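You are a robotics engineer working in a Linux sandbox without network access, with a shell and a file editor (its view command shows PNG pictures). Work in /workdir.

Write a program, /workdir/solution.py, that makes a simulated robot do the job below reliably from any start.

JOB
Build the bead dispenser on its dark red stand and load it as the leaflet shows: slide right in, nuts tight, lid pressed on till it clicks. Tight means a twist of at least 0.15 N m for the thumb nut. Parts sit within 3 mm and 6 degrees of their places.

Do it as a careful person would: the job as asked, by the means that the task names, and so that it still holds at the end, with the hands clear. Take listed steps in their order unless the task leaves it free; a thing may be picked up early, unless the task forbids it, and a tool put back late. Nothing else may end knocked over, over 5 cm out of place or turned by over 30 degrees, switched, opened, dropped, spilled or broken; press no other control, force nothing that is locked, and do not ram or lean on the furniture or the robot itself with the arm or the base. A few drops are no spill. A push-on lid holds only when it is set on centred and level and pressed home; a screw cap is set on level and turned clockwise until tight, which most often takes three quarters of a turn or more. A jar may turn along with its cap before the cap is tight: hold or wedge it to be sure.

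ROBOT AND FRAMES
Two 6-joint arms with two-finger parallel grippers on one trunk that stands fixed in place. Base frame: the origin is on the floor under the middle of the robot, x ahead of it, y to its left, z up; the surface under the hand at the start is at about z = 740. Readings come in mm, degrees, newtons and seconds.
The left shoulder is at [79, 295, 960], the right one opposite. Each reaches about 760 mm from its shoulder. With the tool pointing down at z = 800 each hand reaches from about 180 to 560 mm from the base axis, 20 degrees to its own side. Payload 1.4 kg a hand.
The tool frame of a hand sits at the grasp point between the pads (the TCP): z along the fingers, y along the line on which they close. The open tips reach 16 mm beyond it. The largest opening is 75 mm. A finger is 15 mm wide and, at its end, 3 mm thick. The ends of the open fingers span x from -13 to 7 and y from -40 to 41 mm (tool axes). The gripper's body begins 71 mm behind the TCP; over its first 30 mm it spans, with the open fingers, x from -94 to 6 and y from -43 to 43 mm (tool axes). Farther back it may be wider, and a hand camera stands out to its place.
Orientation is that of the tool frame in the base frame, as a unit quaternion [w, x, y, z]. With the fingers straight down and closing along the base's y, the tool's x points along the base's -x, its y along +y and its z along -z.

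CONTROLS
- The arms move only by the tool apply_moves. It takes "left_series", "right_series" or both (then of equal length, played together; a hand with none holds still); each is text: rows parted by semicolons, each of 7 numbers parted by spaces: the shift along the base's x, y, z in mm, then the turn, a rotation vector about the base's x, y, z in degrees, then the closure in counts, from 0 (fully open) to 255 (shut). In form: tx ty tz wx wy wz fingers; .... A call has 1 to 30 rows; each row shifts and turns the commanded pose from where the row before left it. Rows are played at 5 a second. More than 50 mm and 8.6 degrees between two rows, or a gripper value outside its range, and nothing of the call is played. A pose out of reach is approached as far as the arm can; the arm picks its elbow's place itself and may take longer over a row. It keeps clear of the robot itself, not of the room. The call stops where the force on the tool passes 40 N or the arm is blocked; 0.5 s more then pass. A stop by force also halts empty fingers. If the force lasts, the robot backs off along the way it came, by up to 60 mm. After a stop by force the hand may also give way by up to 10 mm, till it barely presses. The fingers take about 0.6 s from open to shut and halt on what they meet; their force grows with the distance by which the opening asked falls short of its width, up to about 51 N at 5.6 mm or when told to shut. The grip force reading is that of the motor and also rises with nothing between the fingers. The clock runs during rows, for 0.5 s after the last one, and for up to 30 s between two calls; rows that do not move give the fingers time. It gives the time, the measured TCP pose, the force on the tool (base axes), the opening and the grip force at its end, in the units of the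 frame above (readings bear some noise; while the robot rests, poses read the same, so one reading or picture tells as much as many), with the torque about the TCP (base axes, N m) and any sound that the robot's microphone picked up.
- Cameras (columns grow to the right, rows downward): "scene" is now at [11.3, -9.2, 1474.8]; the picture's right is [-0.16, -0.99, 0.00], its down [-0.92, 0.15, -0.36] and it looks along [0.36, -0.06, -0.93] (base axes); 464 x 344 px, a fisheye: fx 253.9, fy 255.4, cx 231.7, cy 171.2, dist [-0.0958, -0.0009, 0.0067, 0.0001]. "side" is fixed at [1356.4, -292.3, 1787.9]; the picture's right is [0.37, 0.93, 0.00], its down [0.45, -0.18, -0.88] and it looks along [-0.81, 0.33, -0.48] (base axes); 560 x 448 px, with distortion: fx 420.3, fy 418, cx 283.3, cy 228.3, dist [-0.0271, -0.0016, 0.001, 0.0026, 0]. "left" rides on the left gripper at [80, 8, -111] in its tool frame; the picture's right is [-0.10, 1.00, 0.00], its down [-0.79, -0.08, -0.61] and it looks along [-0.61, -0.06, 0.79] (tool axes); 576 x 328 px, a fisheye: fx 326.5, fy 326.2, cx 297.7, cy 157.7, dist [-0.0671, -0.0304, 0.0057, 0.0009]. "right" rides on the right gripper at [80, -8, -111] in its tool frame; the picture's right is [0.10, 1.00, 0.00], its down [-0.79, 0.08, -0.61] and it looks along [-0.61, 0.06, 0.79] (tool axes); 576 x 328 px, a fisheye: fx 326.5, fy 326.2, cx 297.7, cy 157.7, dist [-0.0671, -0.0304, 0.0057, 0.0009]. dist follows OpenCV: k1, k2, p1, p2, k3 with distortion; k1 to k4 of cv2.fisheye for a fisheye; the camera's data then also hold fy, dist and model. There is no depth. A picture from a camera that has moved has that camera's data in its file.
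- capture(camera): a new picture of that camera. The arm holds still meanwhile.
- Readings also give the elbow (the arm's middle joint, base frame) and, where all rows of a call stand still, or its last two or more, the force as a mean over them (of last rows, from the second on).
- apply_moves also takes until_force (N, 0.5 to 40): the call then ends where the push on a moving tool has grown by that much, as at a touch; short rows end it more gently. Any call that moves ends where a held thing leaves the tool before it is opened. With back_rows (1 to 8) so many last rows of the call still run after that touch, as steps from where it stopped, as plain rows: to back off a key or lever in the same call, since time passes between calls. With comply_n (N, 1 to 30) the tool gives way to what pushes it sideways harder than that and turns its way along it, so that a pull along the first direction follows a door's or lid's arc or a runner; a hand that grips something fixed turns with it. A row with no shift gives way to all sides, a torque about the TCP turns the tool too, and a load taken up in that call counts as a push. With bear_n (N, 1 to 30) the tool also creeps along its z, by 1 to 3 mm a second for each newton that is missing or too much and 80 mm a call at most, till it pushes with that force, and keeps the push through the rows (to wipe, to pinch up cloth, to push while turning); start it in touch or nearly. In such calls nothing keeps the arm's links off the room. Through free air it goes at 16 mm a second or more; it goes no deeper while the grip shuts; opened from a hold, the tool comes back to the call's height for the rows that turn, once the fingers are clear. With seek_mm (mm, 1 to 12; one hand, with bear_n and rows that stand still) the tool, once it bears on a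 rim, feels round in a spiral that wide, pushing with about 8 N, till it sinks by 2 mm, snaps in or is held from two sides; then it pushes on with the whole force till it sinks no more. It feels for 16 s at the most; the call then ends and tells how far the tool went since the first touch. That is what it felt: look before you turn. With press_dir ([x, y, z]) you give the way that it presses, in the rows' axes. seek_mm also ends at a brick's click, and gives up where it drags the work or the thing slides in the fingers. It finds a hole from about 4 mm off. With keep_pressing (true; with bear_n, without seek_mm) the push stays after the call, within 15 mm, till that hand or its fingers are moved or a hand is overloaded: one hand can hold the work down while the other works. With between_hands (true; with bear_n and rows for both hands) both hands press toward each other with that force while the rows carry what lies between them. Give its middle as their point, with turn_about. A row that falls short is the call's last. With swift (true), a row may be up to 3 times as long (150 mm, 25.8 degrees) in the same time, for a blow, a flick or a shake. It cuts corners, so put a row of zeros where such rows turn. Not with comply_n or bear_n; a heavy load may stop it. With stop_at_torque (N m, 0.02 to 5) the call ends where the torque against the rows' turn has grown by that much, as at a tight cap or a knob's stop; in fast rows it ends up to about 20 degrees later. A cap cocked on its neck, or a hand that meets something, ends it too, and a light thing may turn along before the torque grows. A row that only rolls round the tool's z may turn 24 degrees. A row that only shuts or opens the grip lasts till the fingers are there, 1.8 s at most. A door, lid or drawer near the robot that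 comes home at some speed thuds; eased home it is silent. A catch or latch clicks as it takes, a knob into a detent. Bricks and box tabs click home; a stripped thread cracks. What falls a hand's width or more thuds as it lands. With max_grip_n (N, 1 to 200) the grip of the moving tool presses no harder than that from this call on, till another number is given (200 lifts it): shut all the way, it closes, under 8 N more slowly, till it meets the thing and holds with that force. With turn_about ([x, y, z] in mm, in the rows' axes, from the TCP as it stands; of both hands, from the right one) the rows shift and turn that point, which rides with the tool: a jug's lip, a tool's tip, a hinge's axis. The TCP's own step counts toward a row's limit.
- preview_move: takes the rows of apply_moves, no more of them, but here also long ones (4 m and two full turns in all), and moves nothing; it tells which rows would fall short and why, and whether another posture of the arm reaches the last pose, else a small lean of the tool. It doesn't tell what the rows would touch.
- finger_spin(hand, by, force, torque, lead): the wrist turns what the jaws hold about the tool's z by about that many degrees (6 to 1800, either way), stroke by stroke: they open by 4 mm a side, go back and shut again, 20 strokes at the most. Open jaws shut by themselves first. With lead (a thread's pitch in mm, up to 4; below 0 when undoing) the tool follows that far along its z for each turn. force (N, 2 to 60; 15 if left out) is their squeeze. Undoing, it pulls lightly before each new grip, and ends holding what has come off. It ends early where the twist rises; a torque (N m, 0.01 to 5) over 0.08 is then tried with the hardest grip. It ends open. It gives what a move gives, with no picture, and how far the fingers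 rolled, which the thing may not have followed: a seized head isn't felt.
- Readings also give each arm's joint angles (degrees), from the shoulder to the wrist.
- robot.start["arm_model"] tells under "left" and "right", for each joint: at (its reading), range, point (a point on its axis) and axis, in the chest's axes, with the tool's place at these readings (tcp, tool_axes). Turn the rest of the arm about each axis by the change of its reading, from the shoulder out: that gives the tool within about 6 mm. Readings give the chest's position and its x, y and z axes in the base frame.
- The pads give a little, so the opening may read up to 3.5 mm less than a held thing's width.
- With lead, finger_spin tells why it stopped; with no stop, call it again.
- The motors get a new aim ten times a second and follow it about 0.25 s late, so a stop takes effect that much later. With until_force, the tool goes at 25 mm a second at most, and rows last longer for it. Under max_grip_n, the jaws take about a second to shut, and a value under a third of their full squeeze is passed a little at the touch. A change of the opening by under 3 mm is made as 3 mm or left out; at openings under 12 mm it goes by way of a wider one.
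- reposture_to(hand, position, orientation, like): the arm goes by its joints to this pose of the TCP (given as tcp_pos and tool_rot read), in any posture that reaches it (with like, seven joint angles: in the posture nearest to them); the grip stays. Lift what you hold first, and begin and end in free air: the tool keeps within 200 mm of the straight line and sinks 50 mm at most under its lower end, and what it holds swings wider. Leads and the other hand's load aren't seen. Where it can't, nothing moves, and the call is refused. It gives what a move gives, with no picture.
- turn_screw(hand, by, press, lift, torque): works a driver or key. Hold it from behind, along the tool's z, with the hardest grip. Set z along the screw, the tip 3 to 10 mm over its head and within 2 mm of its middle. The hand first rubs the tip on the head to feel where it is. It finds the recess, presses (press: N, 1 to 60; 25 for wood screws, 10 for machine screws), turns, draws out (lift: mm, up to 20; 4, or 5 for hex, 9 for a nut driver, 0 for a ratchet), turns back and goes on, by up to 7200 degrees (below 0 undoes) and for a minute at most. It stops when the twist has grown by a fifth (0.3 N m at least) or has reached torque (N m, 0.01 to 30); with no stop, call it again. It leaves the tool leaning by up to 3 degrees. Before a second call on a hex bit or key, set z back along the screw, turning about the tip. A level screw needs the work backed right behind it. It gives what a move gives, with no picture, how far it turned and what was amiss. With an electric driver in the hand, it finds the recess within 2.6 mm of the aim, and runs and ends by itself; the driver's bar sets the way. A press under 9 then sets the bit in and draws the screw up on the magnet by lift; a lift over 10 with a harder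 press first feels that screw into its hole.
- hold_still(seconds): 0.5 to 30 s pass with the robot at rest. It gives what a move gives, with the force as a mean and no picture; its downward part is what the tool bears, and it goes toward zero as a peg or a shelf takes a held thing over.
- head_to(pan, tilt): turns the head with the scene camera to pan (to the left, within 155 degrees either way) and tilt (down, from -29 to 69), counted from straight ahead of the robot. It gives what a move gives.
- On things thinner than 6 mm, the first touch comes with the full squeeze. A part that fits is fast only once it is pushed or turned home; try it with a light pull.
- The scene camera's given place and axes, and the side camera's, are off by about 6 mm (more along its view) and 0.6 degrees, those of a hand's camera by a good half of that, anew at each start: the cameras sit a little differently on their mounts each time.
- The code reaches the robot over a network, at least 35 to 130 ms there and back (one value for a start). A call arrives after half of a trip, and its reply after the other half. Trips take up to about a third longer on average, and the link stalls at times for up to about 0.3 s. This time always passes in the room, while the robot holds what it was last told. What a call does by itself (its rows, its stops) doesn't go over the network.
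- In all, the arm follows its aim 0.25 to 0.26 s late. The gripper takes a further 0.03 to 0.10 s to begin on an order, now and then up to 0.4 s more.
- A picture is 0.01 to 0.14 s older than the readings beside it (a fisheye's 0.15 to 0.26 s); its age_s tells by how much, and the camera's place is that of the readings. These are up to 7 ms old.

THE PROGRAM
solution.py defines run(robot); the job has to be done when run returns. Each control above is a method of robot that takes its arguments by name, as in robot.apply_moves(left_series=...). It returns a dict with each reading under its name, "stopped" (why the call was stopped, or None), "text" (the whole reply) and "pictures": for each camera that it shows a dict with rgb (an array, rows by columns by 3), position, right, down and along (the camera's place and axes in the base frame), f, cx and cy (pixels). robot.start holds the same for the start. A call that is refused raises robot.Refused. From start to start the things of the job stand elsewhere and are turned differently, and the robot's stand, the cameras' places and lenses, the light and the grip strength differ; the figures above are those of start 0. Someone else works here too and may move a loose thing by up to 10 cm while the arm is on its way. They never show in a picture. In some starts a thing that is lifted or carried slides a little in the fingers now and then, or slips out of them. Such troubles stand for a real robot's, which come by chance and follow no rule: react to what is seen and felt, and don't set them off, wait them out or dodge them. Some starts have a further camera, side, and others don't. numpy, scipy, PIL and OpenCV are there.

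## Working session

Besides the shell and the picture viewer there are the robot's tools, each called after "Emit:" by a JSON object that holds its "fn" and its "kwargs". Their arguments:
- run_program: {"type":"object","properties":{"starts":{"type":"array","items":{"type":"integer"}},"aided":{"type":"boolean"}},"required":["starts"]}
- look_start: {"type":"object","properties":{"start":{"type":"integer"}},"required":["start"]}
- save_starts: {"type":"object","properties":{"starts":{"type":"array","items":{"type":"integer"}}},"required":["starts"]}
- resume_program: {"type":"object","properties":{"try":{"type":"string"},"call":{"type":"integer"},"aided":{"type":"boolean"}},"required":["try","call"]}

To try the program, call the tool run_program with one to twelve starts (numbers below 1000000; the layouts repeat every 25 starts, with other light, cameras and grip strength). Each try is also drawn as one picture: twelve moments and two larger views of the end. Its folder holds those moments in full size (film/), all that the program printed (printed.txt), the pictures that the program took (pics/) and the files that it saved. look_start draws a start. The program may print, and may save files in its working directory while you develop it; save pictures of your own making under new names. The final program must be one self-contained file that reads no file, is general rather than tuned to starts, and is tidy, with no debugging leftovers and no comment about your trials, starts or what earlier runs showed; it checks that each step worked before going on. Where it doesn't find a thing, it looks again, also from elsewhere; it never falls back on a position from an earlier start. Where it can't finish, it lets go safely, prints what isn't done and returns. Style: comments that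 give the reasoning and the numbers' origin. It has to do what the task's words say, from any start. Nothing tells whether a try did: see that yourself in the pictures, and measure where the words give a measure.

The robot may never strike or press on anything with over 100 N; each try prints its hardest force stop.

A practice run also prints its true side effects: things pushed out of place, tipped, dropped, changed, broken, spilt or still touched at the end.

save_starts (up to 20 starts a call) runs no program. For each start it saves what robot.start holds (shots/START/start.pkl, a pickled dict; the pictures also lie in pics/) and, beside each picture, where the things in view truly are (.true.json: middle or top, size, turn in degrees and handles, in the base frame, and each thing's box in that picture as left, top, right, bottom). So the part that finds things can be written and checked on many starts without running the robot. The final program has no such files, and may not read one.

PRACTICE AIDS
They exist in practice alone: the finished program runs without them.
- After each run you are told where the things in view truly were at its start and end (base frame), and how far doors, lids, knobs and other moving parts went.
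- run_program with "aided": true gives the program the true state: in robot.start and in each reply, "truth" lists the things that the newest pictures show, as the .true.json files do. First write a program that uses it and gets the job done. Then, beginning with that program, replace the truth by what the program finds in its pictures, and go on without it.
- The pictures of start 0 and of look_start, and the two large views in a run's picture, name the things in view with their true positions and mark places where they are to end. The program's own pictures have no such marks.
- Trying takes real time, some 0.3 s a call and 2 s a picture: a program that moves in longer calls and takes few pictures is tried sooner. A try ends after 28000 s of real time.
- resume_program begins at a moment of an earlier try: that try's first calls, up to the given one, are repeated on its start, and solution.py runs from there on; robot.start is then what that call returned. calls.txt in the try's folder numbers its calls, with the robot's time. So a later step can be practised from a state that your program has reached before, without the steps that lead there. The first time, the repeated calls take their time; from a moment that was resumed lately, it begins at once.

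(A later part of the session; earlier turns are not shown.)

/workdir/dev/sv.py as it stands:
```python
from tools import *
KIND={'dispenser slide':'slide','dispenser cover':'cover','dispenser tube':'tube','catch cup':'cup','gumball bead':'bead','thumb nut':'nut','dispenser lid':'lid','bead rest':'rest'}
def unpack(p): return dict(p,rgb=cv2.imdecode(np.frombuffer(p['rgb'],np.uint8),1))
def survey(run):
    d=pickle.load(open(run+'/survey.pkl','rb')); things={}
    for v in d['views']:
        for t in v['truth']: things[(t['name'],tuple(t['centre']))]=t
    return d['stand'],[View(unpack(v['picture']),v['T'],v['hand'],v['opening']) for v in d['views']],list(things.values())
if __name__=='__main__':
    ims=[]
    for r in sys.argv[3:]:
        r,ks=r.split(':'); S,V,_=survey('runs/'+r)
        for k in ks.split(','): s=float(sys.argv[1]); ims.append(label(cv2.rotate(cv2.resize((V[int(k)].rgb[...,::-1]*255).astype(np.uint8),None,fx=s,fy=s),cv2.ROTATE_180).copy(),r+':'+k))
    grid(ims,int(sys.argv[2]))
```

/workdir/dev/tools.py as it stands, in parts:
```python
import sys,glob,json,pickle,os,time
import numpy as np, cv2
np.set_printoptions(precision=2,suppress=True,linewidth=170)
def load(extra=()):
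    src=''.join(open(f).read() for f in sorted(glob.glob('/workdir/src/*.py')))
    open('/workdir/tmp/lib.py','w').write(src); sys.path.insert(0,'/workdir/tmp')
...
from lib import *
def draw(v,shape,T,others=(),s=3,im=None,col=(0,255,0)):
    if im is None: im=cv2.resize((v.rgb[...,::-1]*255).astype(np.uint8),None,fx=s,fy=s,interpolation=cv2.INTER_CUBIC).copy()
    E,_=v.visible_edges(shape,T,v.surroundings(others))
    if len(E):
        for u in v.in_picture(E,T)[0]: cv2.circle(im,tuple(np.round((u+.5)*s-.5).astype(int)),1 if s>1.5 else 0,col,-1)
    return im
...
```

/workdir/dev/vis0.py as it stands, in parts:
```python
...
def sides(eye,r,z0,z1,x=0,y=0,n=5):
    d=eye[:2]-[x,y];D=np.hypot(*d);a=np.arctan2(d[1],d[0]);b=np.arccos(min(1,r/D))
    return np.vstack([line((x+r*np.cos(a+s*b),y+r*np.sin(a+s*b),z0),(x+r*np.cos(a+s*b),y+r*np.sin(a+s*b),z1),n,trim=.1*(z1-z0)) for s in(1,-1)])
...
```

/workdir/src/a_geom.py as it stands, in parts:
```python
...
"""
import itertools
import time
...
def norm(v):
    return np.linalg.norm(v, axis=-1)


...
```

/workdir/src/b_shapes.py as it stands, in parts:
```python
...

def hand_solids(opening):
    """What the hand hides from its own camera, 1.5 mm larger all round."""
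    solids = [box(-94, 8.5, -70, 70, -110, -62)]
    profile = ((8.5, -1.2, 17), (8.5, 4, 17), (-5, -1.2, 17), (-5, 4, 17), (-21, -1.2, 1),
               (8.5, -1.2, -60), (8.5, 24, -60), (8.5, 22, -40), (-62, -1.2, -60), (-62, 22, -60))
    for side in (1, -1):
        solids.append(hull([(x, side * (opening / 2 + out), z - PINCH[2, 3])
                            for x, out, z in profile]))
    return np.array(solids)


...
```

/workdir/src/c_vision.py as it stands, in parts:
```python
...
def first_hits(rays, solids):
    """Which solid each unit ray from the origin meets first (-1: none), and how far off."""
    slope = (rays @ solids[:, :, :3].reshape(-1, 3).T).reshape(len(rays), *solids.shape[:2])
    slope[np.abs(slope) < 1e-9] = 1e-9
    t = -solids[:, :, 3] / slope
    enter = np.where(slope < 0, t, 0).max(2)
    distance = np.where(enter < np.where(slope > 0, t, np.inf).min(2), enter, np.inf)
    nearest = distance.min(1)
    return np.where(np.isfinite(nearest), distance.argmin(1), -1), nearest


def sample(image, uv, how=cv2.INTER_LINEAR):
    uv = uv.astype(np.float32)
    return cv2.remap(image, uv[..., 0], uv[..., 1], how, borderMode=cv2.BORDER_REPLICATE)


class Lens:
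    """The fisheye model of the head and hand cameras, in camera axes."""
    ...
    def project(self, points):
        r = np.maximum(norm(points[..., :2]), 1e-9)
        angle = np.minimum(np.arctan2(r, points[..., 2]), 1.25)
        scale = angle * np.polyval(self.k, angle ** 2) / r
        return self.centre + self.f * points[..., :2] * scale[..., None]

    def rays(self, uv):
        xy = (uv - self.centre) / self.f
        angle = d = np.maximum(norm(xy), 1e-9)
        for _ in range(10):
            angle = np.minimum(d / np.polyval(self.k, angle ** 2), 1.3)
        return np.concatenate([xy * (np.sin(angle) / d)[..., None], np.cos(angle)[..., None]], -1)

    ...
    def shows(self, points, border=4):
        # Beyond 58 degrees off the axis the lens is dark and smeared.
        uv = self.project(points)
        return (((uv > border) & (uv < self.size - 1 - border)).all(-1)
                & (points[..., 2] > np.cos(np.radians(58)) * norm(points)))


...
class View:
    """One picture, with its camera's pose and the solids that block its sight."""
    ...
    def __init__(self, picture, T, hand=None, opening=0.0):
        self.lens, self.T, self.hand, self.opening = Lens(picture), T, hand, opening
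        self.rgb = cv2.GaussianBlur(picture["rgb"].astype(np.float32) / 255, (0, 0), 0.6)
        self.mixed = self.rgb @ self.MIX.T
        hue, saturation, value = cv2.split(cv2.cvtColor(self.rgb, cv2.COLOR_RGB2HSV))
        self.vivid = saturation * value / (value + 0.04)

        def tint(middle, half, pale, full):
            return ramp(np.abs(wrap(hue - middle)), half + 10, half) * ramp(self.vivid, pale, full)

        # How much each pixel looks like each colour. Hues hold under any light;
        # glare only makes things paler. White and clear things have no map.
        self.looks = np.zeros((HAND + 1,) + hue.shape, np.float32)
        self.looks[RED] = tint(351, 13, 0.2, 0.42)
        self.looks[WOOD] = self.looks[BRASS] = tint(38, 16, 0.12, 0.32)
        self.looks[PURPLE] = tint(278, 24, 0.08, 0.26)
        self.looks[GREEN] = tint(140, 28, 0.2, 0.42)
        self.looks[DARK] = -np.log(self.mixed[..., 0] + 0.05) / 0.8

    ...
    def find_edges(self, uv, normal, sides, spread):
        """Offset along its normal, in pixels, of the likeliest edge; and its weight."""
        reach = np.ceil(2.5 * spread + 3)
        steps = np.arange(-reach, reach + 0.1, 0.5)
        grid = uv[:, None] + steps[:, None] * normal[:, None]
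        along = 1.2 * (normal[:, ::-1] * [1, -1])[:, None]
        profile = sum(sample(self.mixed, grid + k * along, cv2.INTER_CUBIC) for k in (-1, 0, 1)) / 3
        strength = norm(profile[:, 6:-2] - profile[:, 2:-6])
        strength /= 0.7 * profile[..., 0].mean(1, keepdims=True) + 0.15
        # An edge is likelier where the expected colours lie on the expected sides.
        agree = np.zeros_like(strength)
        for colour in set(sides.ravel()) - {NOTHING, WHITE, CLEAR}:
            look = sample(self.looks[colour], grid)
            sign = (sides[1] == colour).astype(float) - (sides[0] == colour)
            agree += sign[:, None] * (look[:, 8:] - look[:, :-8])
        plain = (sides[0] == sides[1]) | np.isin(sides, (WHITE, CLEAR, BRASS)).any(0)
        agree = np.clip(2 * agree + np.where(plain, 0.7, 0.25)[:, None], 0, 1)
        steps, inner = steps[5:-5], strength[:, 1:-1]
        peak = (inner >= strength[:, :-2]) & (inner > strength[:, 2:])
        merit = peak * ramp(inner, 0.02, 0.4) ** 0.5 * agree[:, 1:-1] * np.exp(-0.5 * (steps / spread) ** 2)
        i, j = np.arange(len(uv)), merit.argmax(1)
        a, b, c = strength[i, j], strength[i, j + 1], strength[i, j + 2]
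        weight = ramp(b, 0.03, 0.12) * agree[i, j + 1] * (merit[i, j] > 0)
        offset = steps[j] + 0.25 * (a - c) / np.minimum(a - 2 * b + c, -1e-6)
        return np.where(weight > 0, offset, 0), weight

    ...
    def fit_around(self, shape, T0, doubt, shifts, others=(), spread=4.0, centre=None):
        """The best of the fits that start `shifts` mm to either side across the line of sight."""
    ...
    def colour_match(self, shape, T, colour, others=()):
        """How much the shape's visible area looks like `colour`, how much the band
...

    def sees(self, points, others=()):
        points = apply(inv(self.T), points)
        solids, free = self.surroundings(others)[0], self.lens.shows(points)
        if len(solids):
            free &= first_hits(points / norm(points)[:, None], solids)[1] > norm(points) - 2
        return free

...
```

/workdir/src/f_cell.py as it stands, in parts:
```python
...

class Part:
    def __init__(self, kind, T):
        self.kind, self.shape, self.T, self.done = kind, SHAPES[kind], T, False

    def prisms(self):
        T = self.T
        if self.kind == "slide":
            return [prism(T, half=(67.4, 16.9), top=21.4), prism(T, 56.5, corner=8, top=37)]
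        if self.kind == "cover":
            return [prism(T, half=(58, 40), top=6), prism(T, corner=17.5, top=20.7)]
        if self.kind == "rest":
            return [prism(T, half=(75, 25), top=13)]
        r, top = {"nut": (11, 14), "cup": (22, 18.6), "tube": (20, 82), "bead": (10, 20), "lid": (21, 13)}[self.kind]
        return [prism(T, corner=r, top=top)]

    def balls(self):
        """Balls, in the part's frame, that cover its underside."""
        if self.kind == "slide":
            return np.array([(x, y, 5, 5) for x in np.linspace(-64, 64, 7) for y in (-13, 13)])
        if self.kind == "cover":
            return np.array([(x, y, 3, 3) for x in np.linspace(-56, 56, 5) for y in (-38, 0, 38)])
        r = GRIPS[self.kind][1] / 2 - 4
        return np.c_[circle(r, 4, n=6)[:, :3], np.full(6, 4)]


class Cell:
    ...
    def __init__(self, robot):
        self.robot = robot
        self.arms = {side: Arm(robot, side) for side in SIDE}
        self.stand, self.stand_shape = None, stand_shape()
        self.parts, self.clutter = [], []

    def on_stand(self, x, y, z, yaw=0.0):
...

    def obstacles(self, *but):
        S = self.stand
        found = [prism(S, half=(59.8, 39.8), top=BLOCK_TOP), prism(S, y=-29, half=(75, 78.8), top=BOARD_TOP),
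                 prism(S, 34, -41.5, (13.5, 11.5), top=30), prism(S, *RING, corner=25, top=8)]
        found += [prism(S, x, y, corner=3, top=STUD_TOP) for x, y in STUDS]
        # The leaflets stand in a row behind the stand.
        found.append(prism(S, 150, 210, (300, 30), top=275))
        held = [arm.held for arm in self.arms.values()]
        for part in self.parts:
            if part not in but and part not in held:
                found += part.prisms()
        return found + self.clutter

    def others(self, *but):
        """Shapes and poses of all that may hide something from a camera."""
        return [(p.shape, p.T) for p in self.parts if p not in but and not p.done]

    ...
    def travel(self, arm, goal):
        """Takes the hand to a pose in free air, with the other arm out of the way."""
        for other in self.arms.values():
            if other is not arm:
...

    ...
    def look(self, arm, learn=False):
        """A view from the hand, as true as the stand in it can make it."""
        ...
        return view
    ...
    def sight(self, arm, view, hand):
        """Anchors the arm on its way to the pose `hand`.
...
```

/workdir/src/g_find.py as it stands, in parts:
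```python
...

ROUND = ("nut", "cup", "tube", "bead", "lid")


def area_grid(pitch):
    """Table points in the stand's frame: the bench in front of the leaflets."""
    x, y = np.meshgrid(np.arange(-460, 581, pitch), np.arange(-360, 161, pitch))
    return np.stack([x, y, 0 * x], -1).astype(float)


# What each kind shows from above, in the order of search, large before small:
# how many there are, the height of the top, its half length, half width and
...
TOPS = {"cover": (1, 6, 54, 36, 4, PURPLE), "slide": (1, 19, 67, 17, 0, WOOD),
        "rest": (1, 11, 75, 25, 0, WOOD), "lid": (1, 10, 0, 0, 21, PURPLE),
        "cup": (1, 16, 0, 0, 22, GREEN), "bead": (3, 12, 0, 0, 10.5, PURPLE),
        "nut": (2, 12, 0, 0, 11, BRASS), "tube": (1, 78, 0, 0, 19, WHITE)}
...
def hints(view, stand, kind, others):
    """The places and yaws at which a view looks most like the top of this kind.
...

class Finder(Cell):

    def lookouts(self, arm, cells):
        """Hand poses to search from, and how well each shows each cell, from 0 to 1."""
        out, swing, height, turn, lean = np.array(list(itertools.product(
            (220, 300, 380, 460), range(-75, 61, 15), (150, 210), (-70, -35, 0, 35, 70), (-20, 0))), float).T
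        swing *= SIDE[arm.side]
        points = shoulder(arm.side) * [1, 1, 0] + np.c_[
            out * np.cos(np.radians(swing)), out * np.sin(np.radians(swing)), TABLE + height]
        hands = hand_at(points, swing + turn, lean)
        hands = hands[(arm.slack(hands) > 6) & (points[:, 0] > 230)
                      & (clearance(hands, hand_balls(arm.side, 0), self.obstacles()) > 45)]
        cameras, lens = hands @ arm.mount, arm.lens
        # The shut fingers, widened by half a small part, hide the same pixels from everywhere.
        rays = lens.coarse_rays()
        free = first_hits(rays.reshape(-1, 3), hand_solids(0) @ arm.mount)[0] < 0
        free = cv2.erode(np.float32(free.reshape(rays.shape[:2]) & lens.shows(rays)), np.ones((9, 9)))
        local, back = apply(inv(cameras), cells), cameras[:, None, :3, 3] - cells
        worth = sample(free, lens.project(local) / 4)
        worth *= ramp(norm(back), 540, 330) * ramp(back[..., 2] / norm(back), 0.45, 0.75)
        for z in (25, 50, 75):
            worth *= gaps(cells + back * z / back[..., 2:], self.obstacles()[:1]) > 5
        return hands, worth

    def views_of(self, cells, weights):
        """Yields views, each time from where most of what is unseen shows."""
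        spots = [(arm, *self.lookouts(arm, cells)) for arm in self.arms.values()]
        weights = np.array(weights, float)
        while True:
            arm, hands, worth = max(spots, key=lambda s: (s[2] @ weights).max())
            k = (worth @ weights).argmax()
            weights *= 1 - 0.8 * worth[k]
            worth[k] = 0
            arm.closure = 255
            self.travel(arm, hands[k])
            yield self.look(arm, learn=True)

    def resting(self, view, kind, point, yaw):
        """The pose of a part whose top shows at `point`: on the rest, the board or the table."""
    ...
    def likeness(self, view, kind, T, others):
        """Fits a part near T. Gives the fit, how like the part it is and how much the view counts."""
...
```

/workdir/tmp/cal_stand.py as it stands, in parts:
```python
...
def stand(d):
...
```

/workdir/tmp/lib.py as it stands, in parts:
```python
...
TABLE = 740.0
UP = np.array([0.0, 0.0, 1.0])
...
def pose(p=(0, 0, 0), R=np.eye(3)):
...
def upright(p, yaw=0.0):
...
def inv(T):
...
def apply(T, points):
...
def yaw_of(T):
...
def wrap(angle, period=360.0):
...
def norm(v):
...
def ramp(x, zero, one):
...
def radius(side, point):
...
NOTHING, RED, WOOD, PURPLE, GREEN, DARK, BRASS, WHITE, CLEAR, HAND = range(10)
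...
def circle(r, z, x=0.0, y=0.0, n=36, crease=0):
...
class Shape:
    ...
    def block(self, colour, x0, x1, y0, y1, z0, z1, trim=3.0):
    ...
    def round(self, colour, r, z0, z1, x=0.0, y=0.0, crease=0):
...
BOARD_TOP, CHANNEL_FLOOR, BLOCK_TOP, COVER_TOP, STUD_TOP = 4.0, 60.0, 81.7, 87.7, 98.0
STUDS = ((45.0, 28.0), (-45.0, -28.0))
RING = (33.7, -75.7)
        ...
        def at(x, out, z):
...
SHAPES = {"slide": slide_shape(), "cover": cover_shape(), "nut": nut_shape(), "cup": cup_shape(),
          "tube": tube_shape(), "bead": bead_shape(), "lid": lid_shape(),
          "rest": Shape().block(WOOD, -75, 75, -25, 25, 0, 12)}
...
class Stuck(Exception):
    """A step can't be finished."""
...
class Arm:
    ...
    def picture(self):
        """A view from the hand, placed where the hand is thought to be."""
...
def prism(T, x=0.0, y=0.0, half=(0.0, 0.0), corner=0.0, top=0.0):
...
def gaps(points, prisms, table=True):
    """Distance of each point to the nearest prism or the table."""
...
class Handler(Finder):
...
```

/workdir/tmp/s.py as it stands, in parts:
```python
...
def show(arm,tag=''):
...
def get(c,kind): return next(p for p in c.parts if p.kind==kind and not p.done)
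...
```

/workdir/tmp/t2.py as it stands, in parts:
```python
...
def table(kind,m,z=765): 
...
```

```bash
cd /workdir && python3 - <<'E'
p='/workdir/src/c_vision.py'; s=open(p).read()
s=s.replace('''        self.looks[WOOD] = self.looks[BRASS] = tint(38, 16, 0.12, 0.32)''','''        self.looks[WOOD] = tint(38, 16, 0.12, 0.32)''')
s=s.replace('''        self.looks[GREEN] = tint(140, 28, 0.2, 0.42)
''','''        # The catch cup's green has a hue near 150, that of the capsule cups near 130.
        self.looks[GREEN] = tint(150, 30, 0.2, 0.42) * ramp(hue, 122, 146)
''')
s=s.replace("glare only makes things paler. White and clear things have no map.","glare only makes things paler. Brass, white and clear things have no map.")
s=s.replace("set(sides.ravel()) - {NOTHING, WHITE, CLEAR}","set(sides.ravel()) - {NOTHING, WHITE, CLEAR, BRASS}")
s=s.replace('''        self.rgb = cv2.GaussianBlur(picture["rgb"].astype(np.float32) / 255, (0, 0), 0.6)
        self.mixed = self.rgb @ self.MIX.T
        hue, saturation, value = cv2.split(cv2.cvtColor(self.rgb, cv2.COLOR_RGB2HSV))
''','''        rgb = cv2.GaussianBlur(picture["rgb"].astype(np.float32) / 255, (0, 0), 0.6)
        self.mixed = rgb @ self.MIX.T
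        hue, saturation, value = cv2.split(cv2.cvtColor(rgb, cv2.COLOR_RGB2HSV))
''')
s=s.replace('''    def sees(self''','''    def at(self, image, points):
        """One of the view's images, read where the points show."""
        return sample(image, self.lens.project(apply(inv(self.T), points))[None])[0]

    def sees(self''')
open(p,'w').write(s)
p='/workdir/dev/tools.py'; s=open(p).read()
s=s.replace("def draw(v,","def rgb_of(v): return np.clip(v.mixed@np.linalg.inv(View.MIX).T,0,1)\ndef draw(v,").replace("v.rgb[","rgb_of(v)[")
open(p,'w').write(s)
p='/workdir/dev/sv.py'; s=open(p).read()
s=s.replace("V[int(k)].rgb[","rgb_of(V[int(k)])[")
open(p,'w').write(s)

p='/workdir/src/g_find.py'; s=open(p).read()
i=s.index('    def views_of'); 
s=s[:i]+'''    def resting(self, view, point, yaw):
        """The pose of a part whose top shows at `point`: on the rest, the board or the table."""
        ray = (point - view.T[:3, 3]) / (point[2] - view.T[2, 3])
        for support in [p.prisms()[0] for p in self.parts if p.kind == "rest"] + [self.board()]:
            p = point + ray * (support[6] - TABLE)
            if gaps(p * [1, 1, 0], [support], table=False) < 0:
                return upright([p[0], p[1], support[6]], yaw)
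        return upright([point[0], point[1], TABLE], yaw)

    def rate(self, views, kind, T):
        """How like a part at T the views look, from 0 to 1, and its pose in the best of them."""
        others, total, weights, best = self.others() + [(self.stand_shape, self.stand)], 0.0, 0.3, (0.0, T)
        for view in views:
            top = apply(inv(view.T), T[:3, 3] + TOPS[kind][1] * UP)
            if norm(top) < 600 and view.lens.shows(top, -20):
                doubt = [4, 4, 1, 0.2, 0.2, 0.01 if kind in ROUND else 5]
                fit = view.fit_around(SHAPES[kind], T, doubt, (-4, 0, 4) if kind == "nut" else (0,), others, 5.5)
                like, share = likeness(view, kind, fit, others)
                weight = ramp(share, 0.3, 0.9) * ramp(norm(top), 620, 350) * (fit.count >= 15)
                total, weights = total + like * weight, weights + weight
                best = max(best, (like * weight, fit.T), key=lambda b: b[0])
        return total / weights, best[1]

    def candidates(self, views, kind, memory):
        """Rated poses of a kind, best first; `memory` keeps each view's hints."""
        others, poses = self.others() + [(self.stand_shape, self.stand)], []
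        for view in views:
            if (view, kind) not in memory:
                memory[view, kind] = hints(view, self.stand, kind, others)
            for point, yaw in memory[view, kind]:
                for turn in (0, 180) if kind == "slide" else (0,):
                    poses.append(self.rate([view], kind, self.resting(view, point, yaw + turn)))
        found = []
        for rating, T in sorted(poses, key=lambda p: -p[0]):
            taken = [other for _, other in found] + [p.T for p in self.parts if p.kind == kind]
            if rating > 0.12 and len(found) < 6 and all(norm(T[:3, 3] - other[:3, 3]) > 14 for other in taken):
                found.append(self.rate(views, kind, T))
        return sorted(found, key=lambda p: -p[0])

    def missing(self, kind):
        return TOPS[kind][0] - sum(p.kind == kind for p in self.parts)

    def identify(self, views, least, memory):
        """Adds the missing parts that are rated over `least`; gives the places of likely others."""
        unsure = []
        for kind in filter(self.missing, TOPS):
            for rating, T in self.candidates(views, kind, memory)[:self.missing(kind)]:
                if rating > least and all(norm(T[:3, 3] - p.T[:3, 3]) > 14 for p in self.parts):
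                    self.parts.append(Part(kind, upright(T[:3, 3], yaw_of(T))))
                else:
                    unsure.append(T[:3, 3])
        return unsure

    def map_clutter(self, views):
        """Marks where the table is bare, and where only strong colour has shown 14 mm above it."""
        points = apply(self.stand, area_grid(8).reshape(-1, 3) + 14 * UP)
        for view in views:
            seen = view.sees(points, self.others() + [(self.stand_shape, self.stand)])
            seen &= (norm(points - view.T[:3, 3]) < 500) & (self.bare <= 0)
            self.bare[seen] = np.where(view.at(view.vivid, points[seen]) > 0.42, -1, 1)

    def search(self, lost=()):
        """Looks until all missing parts are found; first around the places of those `lost`.

        Each view is taken from where most of what is still unseen shows, so
        that a part hidden by the stand or by glare is seen from another side.
        """
        cells = apply(self.stand, area_grid(20).reshape(-1, 3))
        cells = cells[np.minimum(radius("left", cells), radius("right", cells)) < 720]

        def around(places, width):
            return sum(np.exp(-(norm(cells[:, :2] - p[:2]) / width) ** 2) for p in places)

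        weights = ramp(norm(cells - self.stand[:3, 3]), 800, 300) * (0.03 if lost else 1) + around(lost, 110)
        spots = [(arm, *self.lookouts(arm, cells)) for arm in self.arms.values()]
        views, memory = [], {}
        for count in range(1, 25):
            arm, hands, worth = max(spots, key=lambda s: (s[2] @ weights).max())
            k = (worth @ weights).argmax()
            weights *= 1 - 0.8 * worth[k]
            worth[k] = 0
            arm.closure = 255
            self.travel(arm, hands[k])
            views.append(self.look(arm, learn=True))
            if count >= (2 if lost else 8) and count % 2 == 0:
                # Parts rate 0.5 to 0.9 and look-alikes under 0.35. With many views, less has to do.
                unsure = self.identify(views, 0.45 if count < 14 else 0.33 if count < 20 else 0.25, memory)
                weights += 10 * weights.mean() * around(unsure, 30)
                if not any(map(self.missing, TOPS)):
                    break
        self.map_clutter(views)
        absent = [kind for kind in TOPS if kind != "rest" and self.missing(kind)]
        if absent:
            raise Stuck("can't find: " + ", ".join(absent))
'''
s=s.replace('''class Finder(Cell):
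''','''def likeness(view, kind, fit, others):
    """How like the part a fitted outline is, from 0 to 1, and the share of it in sight."""
    inside, outside, share = view.colour_match(SHAPES[kind], fit.T, TOPS[kind][5], others)
    if kind == "nut":
        # Brass shows anything from black to white, but the bore is darker than the face.
        dark = view.at(view.looks[DARK], apply(fit.T, np.vstack([[0, 0, 13.9], circle(7, 13.9, n=12)[:, :3]])))
        return fit.score * ramp(dark[0] - np.median(dark[1:]), 0, 0.4), share
    if kind == "tube":
        # The clear body leaves only faint edges; the collar has next to no colour.
        vivid = view.at(view.vivid, apply(fit.T, circle(17, 80)[:, :3])).mean()
        return min(1.0, 1.25 * fit.score) * ramp(vivid, 0.4, 0.2), share
    # Glare pales the large flat tops of the cover and the wooden parts.
    return fit.score * ramp(inside - 0.5 * outside, 0, 0.8 if kind == "cup" else 0.5 if kind in ROUND else 0.3), share


class Finder(Cell):
''')
s=s.replace("self.obstacles()[:1]","[self.block()]")
s=s.replace('''def area_grid(pitch):
    """Table points in the stand's frame: the bench in front of the leaflets."""
    x, y = np.meshgrid(np.arange(-460, 581, pitch), np.arange(-360, 161, pitch))
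    return np.stack([x, y, 0 * x], -1).astype(float)


''','').replace('''ROUND = ("nut", "cup", "tube", "bead", "lid")


''','')
open(p,'w').write(s)

p='/workdir/src/f_cell.py'; s=open(p).read()
s=s.replace('''class Part:''','''ROUND = ("nut", "cup", "tube", "bead", "lid")


def area_grid(pitch):
    """Table points in the stand's frame: the bench in front of the leaflets."""
    x, y = np.meshgrid(np.arange(-460, 581, pitch), np.arange(-360, 161, pitch))
    return np.stack([x, y, 0 * x], -1).astype(float)


class Part:''')
s=s.replace("half=(75, 25), top=13)","half=(75, 25), top=12)")
s=s.replace('''        self.parts, self.clutter = [], []
''','''        self.parts = []
        self.bare = np.zeros(area_grid(8).size // 3)    # 1: bare table, -1: clutter, 0: not seen
''')
i=s.index('    def obstacles'); j=s.index('    def others')
s=s[:i]+'''    def block(self):
        return prism(self.stand, half=(59.8, 39.8), top=BLOCK_TOP)

    def board(self):
        return prism(self.stand, y=-29, half=(75, 78.8), top=BOARD_TOP)

    def obstacles(self, *but):
        S = self.stand
        found = [self.block(), self.board(), prism(S, 34, -41.5, (13.5, 11.5), top=30)]
        found += [prism(S, x, y, corner=3, top=STUD_TOP) for x, y in STUDS]
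        # The leaflets and a tray of samples stand in a row behind the stand.
        found += [prism(S, 250, 210, (350, 30), top=275), prism(S, -210, 245, (110, 100), top=85)]
        held = [arm.held for arm in self.arms.values()]
        for part in self.parts:
            if part not in but and part not in held:
                found += part.prisms()
        return found

    def clutter(self, point):
        """Things near a point that the fingers should rather not touch: the ring and
        whatever else was seen, taken to be as high as a capsule cup."""
        cells = apply(self.stand, area_grid(8).reshape(-1, 3)[self.bare < 0])
        cells = cells[norm(cells[:, :2] - point[:2]) < 75]
        return [prism(self.stand, *RING, corner=25, top=7)] + [prism(pose(c), corner=3, top=28) for c in cells]

'''+s[j:]
open(p,'w').write(s)
E
cat > tmp/det.py <<'E'
import sys; sys.path.insert(0,'/workdir/dev')
from sv import *
import types
st=pickle.load(open('/workdir/shots/0/start.pkl','rb'))
for run in sys.argv[1:]:
    S,V,things=survey(run); t0=time.time(); c=Handler(types.SimpleNamespace(start=st)); c.stand=S; mem={}; line=run[5:]
    for kind in TOPS:
        out=c.candidates(V,kind,mem); line+=f' |{kind}'
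        for n,(r,T) in enumerate(out[:TOPS[kind][0]+1]):
            t=min(things,key=lambda t:norm(T[:2,3]-t['centre'][:2])+(0 if KIND.get(t['name'])==kind else 12)); d=T[:2,3]-t['centre'][:2]
            ok=KIND.get(t['name'])==kind and norm(d)<22 and abs(T[2,3]-t['foot_top_z'][0])<4.5 and (kind in ROUND or abs(wrap(yaw_of(T)-t['yaw'],360 if kind=='slide' else 180))<6)
            line+=f" {r:.2f}" if ok else f" ({r:.2f})"
            if n<TOPS[kind][0] and r>.35: c.parts.append(Part(kind,T))
    t1=time.time(); c.map_clutter(V); print(line,round(t1-t0),round(time.time()-t1,1))
    im=cv2.resize(np.uint8(127+120*c.bare.reshape(area_grid(8).shape[:2]))[::-1],None,fx=3,fy=3,interpolation=0); cv2.imwrite(f'tmp/bare_{run[5:]}.png',im)
E
(python3 tmp/det.py runs/012_start{0,2,3,4} & python3 tmp/det.py runs/012_start{5,8,9,14}; wait)
```

```text
012_start5 |cover 0.75 (0.22) |slide 0.86 (0.47) |rest 0.74 (0.47) |lid 0.74 |cup 0.74 (0.14) |bead 0.91 0.86 0.76 |nut 0.62 0.59 |tube 0.62 (0.15) 50 2.7
012_start8 |cover 0.73 (0.24) |slide 0.76 (0.48) |rest 0.72 (0.51) |lid 0.76 |cup 0.73 (0.20) |bead 0.94 0.90 0.87 |nut 0.58 0.56 |tube 0.58 44 2.7
012_start9 |cover 0.63 (0.20) |slide 0.84 0.65 |rest 0.53 (0.36) |lid 0.81 |cup 0.58 |bead 0.93 0.90 0.89 |nut 0.66 0.64 (0.10) |tube 0.61 (0.18) 66 2.7
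012_start14 |cover 0.72 |slide 0.83 (0.58) |rest 0.56 (0.43) |lid 0.78 |cup 0.65 |bead 0.92 0.91 0.49 |nut 0.53 0.51 (0.30) |tube 0.51 (0.18) 39 2.9
012_start0 |cover 0.60 |slide 0.55 (0.24) |rest 0.64 (0.53) |lid 0.62 |cup 0.55 (0.18) |bead 0.85 0.71 0.68 |nut 0.64 0.62 (0.14) |tube 0.60 (0.14) 52 2.2
012_start2 |cover 0.71 (0.19) |slide 0.84 (0.41) |rest 0.60 0.42 |lid 0.81 |cup 0.76 (0.13) |bead 0.90 0.89 0.86 (0.08) |nut 0.60 0.57 |tube 0.61 0.23 51 2.5
012_start3 |cover 0.71 (0.20) |slide 0.86 (0.55) |rest 0.61 (0.38) |lid 0.67 |cup 0.55 (0.12) |bead 0.93 0.89 0.85 |nut 0.63 0.61 (0.23) |tube 0.54 (0.12) 64 2.2
012_start4 |cover 0.47 |slide 0.81 (0.43) |rest 0.64 (0.43) |lid 0.76 (0.10) |cup 0.68 (0.11) |bead 0.91 0.81 0.75 |nut 0.57 0.56 (0.13) |tube 0.63 (0.19) 45 1.7
```

```bash
cd /workdir && env | grep -i -E "thread|omp"; python3 -m cProfile -s tottime tmp/det.py runs/012_start5 | head -22 | cut -c1-150
```

```text
012_start5 |cover 0.75 (0.22) |slide 0.86 (0.47) |rest 0.74 (0.47) |lid 0.74 |cup 0.74 (0.14) |bead 0.91 0.86 0.76 |nut 0.62 0.59 |tube 0.62 (0.15) 23
         5953655 function calls (5937432 primitive calls) in 25.261 seconds

   Ordered by: internal time

   ncalls  tottime  percall  cumtime  percall filename:lineno(function)
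   147060    6.325    0.000    6.325    0.000 {method 'reduce' of 'numpy.ufunc' objects}
     1416    3.958    0.003    3.958    0.003 {filter2D}
     7139    3.939    0.001    8.983    0.001 lib.py:382(first_hits)
    13312    1.076    0.000    1.076    0.000 {remap}
    27787    0.821    0.000    1.856    0.000 lib.py:407(project)
    78669    0.597    0.000    1.564    0.000 _linalg.py:2623(norm)
     2827    0.588    0.000    2.347    0.001 lib.py:518(find_edges)
    44507    0.458    0.000    0.602    0.000 _polynomial_impl.py:711(polyval)
      523    0.457    0.001   10.110    0.019 lib.py:544(fit)
       64    0.417    0.007   10.070    0.157 lib.py:1155(hints)
    31886    0.308    0.000    0.369    0.000 lib.py:54(apply)
     1740    0.296    0.000    0.584    0.000 lib.py:194(hull)
    19080    0.233    0.000    0.312    0.000 _index_tricks_impl.py:344(__getitem__)
    11308    0.203    0.000    1.020    0.000 lib.py:524(<genexpr>)
     6862    0.173    0.000    1.504    0.000 lib.py:269(seen_from)
    19058    0.166    0.000    0.337    0.000 _linalg.py:557(inv)
```

```bash
cd /workdir && python3 - <<'E'
p='/workdir/src/c_vision.py'; s=open(p).read()
i=s.index('    slope = (rays @ solids'); j=s.index('    nearest = distance.min(1)')
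k=s.index('def sample')
s=s[:i]+'''    planes = np.float32(solids.swapaxes(0, 1))
    slope = (planes[..., :3].reshape(-1, 3) @ np.float32(rays.T)).reshape(*planes.shape[:2], -1)
    t = -planes[..., 3:] / (slope + 1e-12)
    enter = (t * (slope < 0)).max(0)
    distance = np.where(enter < np.where(slope < 0, np.inf, t).min(0), enter, np.inf)
    nearest = distance.min(0)
    return np.where(np.isfinite(nearest), distance.argmin(0), -1), nearest


'''+s[k:]
s=s.replace('''        self.lens, self.T, self.hand, self.opening = Lens(picture), T, hand, opening
''','''        self.lens, self.T, self.hand, self.opening = Lens(picture), T, hand, opening
''')
open(p,'w').write(s)
p='/workdir/src/b_shapes.py'; s=open(p).read()
s=s.replace('def hand_solids','@functools.lru_cache(maxsize=64)\ndef hand_solids')
open(p,'w').write(s)
p='/workdir/src/a_geom.py'; s=open(p).read()
s=s.replace('import itertools','import functools\nimport itertools')
s=s.replace('''    return np.linalg.norm(v, axis=-1)''','''    v = np.asarray(v)
    return np.sqrt(np.einsum("...i,...i", v, v))''')
open(p,'w').write(s)
E
sed -i '1i import os; os.environ["OPENBLAS_NUM_THREADS"]="1"' dev/tools.py dev/replay.py; sed -i 's/^import numpy as np, cv2$/import numpy as np, cv2; cv2.setNumThreads(1)/' dev/tools.py
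(python3 tmp/det.py runs/012_start5 & python3 tmp/det.py runs/012_start8; wait); python3 -c "
import cv2,glob,numpy as np
ims=[cv2.imread(f) for f in sorted(glob.glob('tmp/bare_*'))]
cv2.imwrite('tmp/m.png',np.vstack([np.hstack(ims[:4]),np.hstack(ims[4:])]))"
```

```text
012_start8 |cover 0.73 (0.24) |slide 0.76 (0.48) |rest 0.72 (0.51) |lid 0.76 |cup 0.73 (0.20) |bead 0.94 0.90 0.87 |nut 0.58 0.56 |tube 0.58 10 0.3
012_start5 |cover 0.75 (0.22) |slide 0.86 (0.47) |rest 0.74 (0.47) |lid 0.74 |cup 0.74 (0.14) |bead 0.91 0.86 0.76 |nut 0.62 0.59 |tube 0.62 (0.15) 10 0.3
```

View /workdir/tmp/m.png

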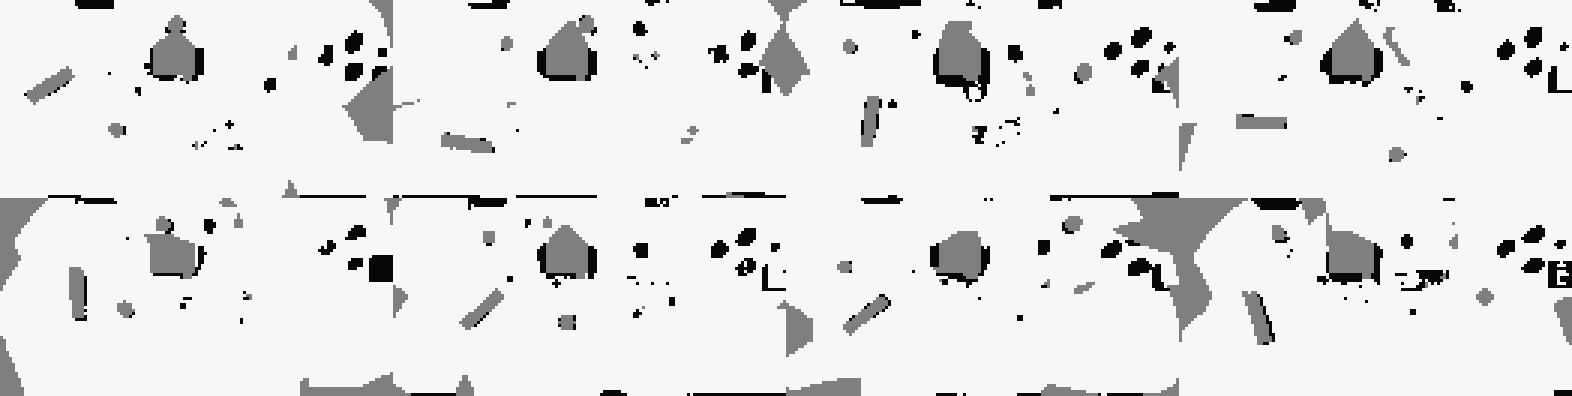

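```bash
cd /workdir && python3 - <<'E'
import pickle,glob,collections,re
C=collections.Counter()
for f in glob.glob('runs/0[01]*/log.pkl'):
    for e in pickle.load(open(f,'rb')):
        if e[0]=='apply_moves' and isinstance(e[2],dict):
            for l in e[2]['text'].split('\n'):
                if not l.startswith(('left','right','chest','head','clock','stops so far','picture')): C[re.sub(r'-?[\d.]+','#',l)[:200]]+=1
            keys=list(e[2])
for k,v in C.most_common(16): print(v,k)
print(keys)
E
grep -c wig runs/0*/out.txt | grep -v ":0"; grep -A14 "^LID" runs/011_start12/out.txt | cut -c1-220 | tail -7
```

```text
runs/009_start13/out.txt:1
runs/009_start14/out.txt:1
runs/009_start17/out.txt:1
runs/010_start14/out.txt:2
runs/011_start14/out.txt:1
  line 0.51 153 [ 1.37  0.99 -0.96] held 0.81 45 [-0.02  0.05 -0.11 -0.19  0.18 -0.  ] err [-0.91 -0.22  0.45 -0.05  0.24  0.32] TRUE (array([-0.29,  2.12, -0.35]), 0)
  settle True
  line 0.54 153 [ 0.97  0.48 -0.86] held 0.84 45 [-0.03 -0.01  0.01 -0.02  0.   -0.  ] err [-0.21 -1.23 -0.05 -0.1   0.1   0.24] TRUE (array([ 0.72,  1.8 , -0.85]), 0)
  settle True
  line 0.53 152 [ 0.97  0.49 -0.9 ] held 0.83 45 [ 0.    0.01  0.01  0.02 -0.02 -0.  ] err [-0.22 -1.22 -0.16 -0.07  0.09  0.24] TRUE (array([ 0.71,  1.79, -0.96]), 0)
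  settle True
  z 6 [-0.4  0.7  5.9 -0.1  0.3  0.3]  down lag [ 0.8 -0.9  0.8  0.4 -0.5 -0.5] F [0.3, -0.4, 1.0] Tq [0.02, 0.06, 0.03] op 40.2 55.4 Traceback (most recent call last):
  File "<stdin>", line 5, in <module>
KeyError: 0
```

```bash
cd /workdir && python3 - <<'E'
import pickle,glob,collections,re
C=collections.Counter()
for f in glob.glob('runs/009*/log.pkl')+glob.glob('runs/01*/log.pkl'):
    for e in pickle.load(open(f,'rb')):
        if e[0]=='apply_moves' and isinstance(e[2],dict):
            for l in e[2]['text'].split('\n'):
                if not l.startswith(('left','right','chest','head','clock','stops so far','picture')): C[re.sub(r'-?[\d.]+','#',l)[:220]]+=1
            keys=list(e[2])
for k,v in C.most_common(16): print(v,k)
print(keys)
E
grep -h -B2 -A1 wig runs/011_start14/out.txt runs/010_start14/out.txt | cut -c1-200; grep -h -A22 "^LID" runs/011_start*/out.txt | grep -E "seek|seated|after" | cut -c1-330
```

```text
17 stopped in row # (left hand): the torque grew by the amount asked; the commanded pose is now the measured one
12 stopped in row # (right hand): the force on the tool passed its limit at # N (the readings are from after the stop); the commanded pose is now the measured one
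10 heard: thud
9 stopped in row # (right hand): the torque grew by the amount asked; the commanded pose is now the measured one
7 the left tool went since the first touch: [#, #, #]
5 the right tool went since the first touch: [#, #, #]
2 heard: snap
2 stopped in row # (right hand): the arm was blocked; the commanded pose is now the measured one
2 stopped in row # (left hand): the held thing left the tool; the commanded pose is now the measured one
1 stopped in row # (right hand): it sank and bears again, or is held from two sides; the commanded pose is now the measured one
1 heard: thud, thud
1 stopped in row # (left hand): it sank and bears again, or is held from two sides; the commanded pose is now the measured one
['stopped', 'text', 'clock', 'left_tcp_pos', 'left_tool_rot', 'left_force', 'left_ft_torque', 'left_opening', 'left_grip_force', 'left_joint angles', 'left_elbow', 'right_tcp_pos', 'right_tool_rot', 'right_force', 'right_ft_torque', 'right_opening', 'right_grip_force', 'right_joint angles', 'right_elbow', "left joints allow a turn about the tool's z of", 'chest position', 'chest axes', 'head pan, tilt', 'truth', 'pictures']
  settle True
  z 17 [ 0.   0.7 21.   0.3 -0.  -0.1]  down lag [ 1.1 -0.4 -3.9 -0.1 -0.  -0.1] F [-3.4, 0.4, 5.0] Tq [0.34, -0.12, 0.07] op 14.7 58.1 
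  wig [-0.99 -0.03 16.01  0.12  0.35  0.37]   lag [ 1.4  0.2  0.9  0.  -0.4 -0.5] F [5.2, -3.6, 0.5] Tq [-0.03, 0.07, 0.02] op 14.7 56.5 
  z 1 [-1.3  0.2  2.1  0.1  0.4  0.4]  down lag [ 1.7 -0.1 -1.2  0.  -0.4 -0.5] F [-0.8, 0.7, 1.0] Tq [-0.04, 0.06, 0.02] op 14.7 56.7 
--
  settle False
  z 10 [-32.8 -96.7  68.7   0.    4.4 -34.8]  down lag [ 34.9 103.6 -66.5  -0.7  -8.5  41.1] F [5.5, 4.1, 1.3] Tq [-0.02, 0.02, 0.0] op 38.7 55.1  stops so far: 5, the hardest at 59 N
  wig [-30.56 -95.12  72.49   0.52   4.07 -34.77]   lag [ 33.1 102.7 -69.1  -1.2  -8.2  41.1] F [-2.4, -0.5, -0.3] Tq [0.02, 0.01, 0.02] op 38.7 55.0  stops so far: 5, the hardest at 59 N
  wig [-29.95 -95.22  73.12   0.56   3.93 -34.76]   lag [ 32.6 102.9 -69.7  -1.3  -8.   41.1] F [-3.4, -2.3, -2.4] Tq [0.02, -0.02, 0.0] op 38.7 55.4  stops so far: 5, the hardest at 59 N
  z 3 [-32.5 -96.4  62.1   0.1   4.4 -34.7]  down lag [ 34.3 103.8 -66.9  -0.8  -8.5  41. ] F [6.9, 5.3, 2.3] Tq [0.02, 0.06, -0.01] op 38.7 55.7  stops so far: 5, the hardest at 59 N
  seek [ 0.4 -1.7 -1.3 -1.4 -0.4  0.5]   lag [0. 0. 0. 0. 0. 0.] F [0.0, 1.3, 5.1] Tq [-0.03, 0.1, -0.03] op 40.0 55.4 stopped in row 3 (left hand): it sank and bears again, or is held from two sides; the commanded pose is now the measured one the left tool went since the first touch: [-2.2, 1.0, -5.8] heard: snap stopped in row
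  seated 0.8 [-0.4 -2.7 -1.   0.5  0.5  0.3] TRUE (array([ 3.28,  0.65, -0.83]), 1)
  after 0.84 74 [  0.04   0.52 163.87] [  -0.48   -0.71 -129.67] (array([0.55, 0.6 , 0.37]), 0)
  seek [12.   6.5 -0.5  5.  -7.6  0.8]   lag [0. 0. 0. 0. 0. 0.] F [-9.8, -7.2, 4.6] Tq [-0.04, -0.31, 0.0] op 40.3 53.8 stopped in row 3 (right hand): it sank and bears again, or is held from two sides; the commanded pose is now the measured one the right tool went since the first touch: [5.8, 3.9, -2.4] heard: snap stopped in 
  seated 0.52 [ 7.  10.2  2.8 -1.8 -1.6  1.1] TRUE (array([-1.93, -4.14,  1.95]), 10)
  after 0.52 52 [ -6.3    7.42 162.47] [   0.77    2.56 -113.84] (array([-6.73,  7.18, -1.04]), 0)
  seek [ -1.4   1.  -67.2  -2.7  -1.4   0.8]   lag [0. 0. 0. 0. 0. 0.] F [-0.7, -0.8, 10.8] Tq [0.02, 0.09, -0.04] op 40.8 54.9  the right tool went since the first touch: [-2.1, 1.1, -6.0]
  seated 0.54 [ -0.6  -0.9 -65.6  -2.7  -1.6   0.9] TRUE (array([ 1.92, -0.13,  1.58]), 2)
  after 0.45 24 [ 1.26  0.6  98.77] [   0.06    2.19 -164.09] (array([2.27, 0.43, 2.27]), 2)
```

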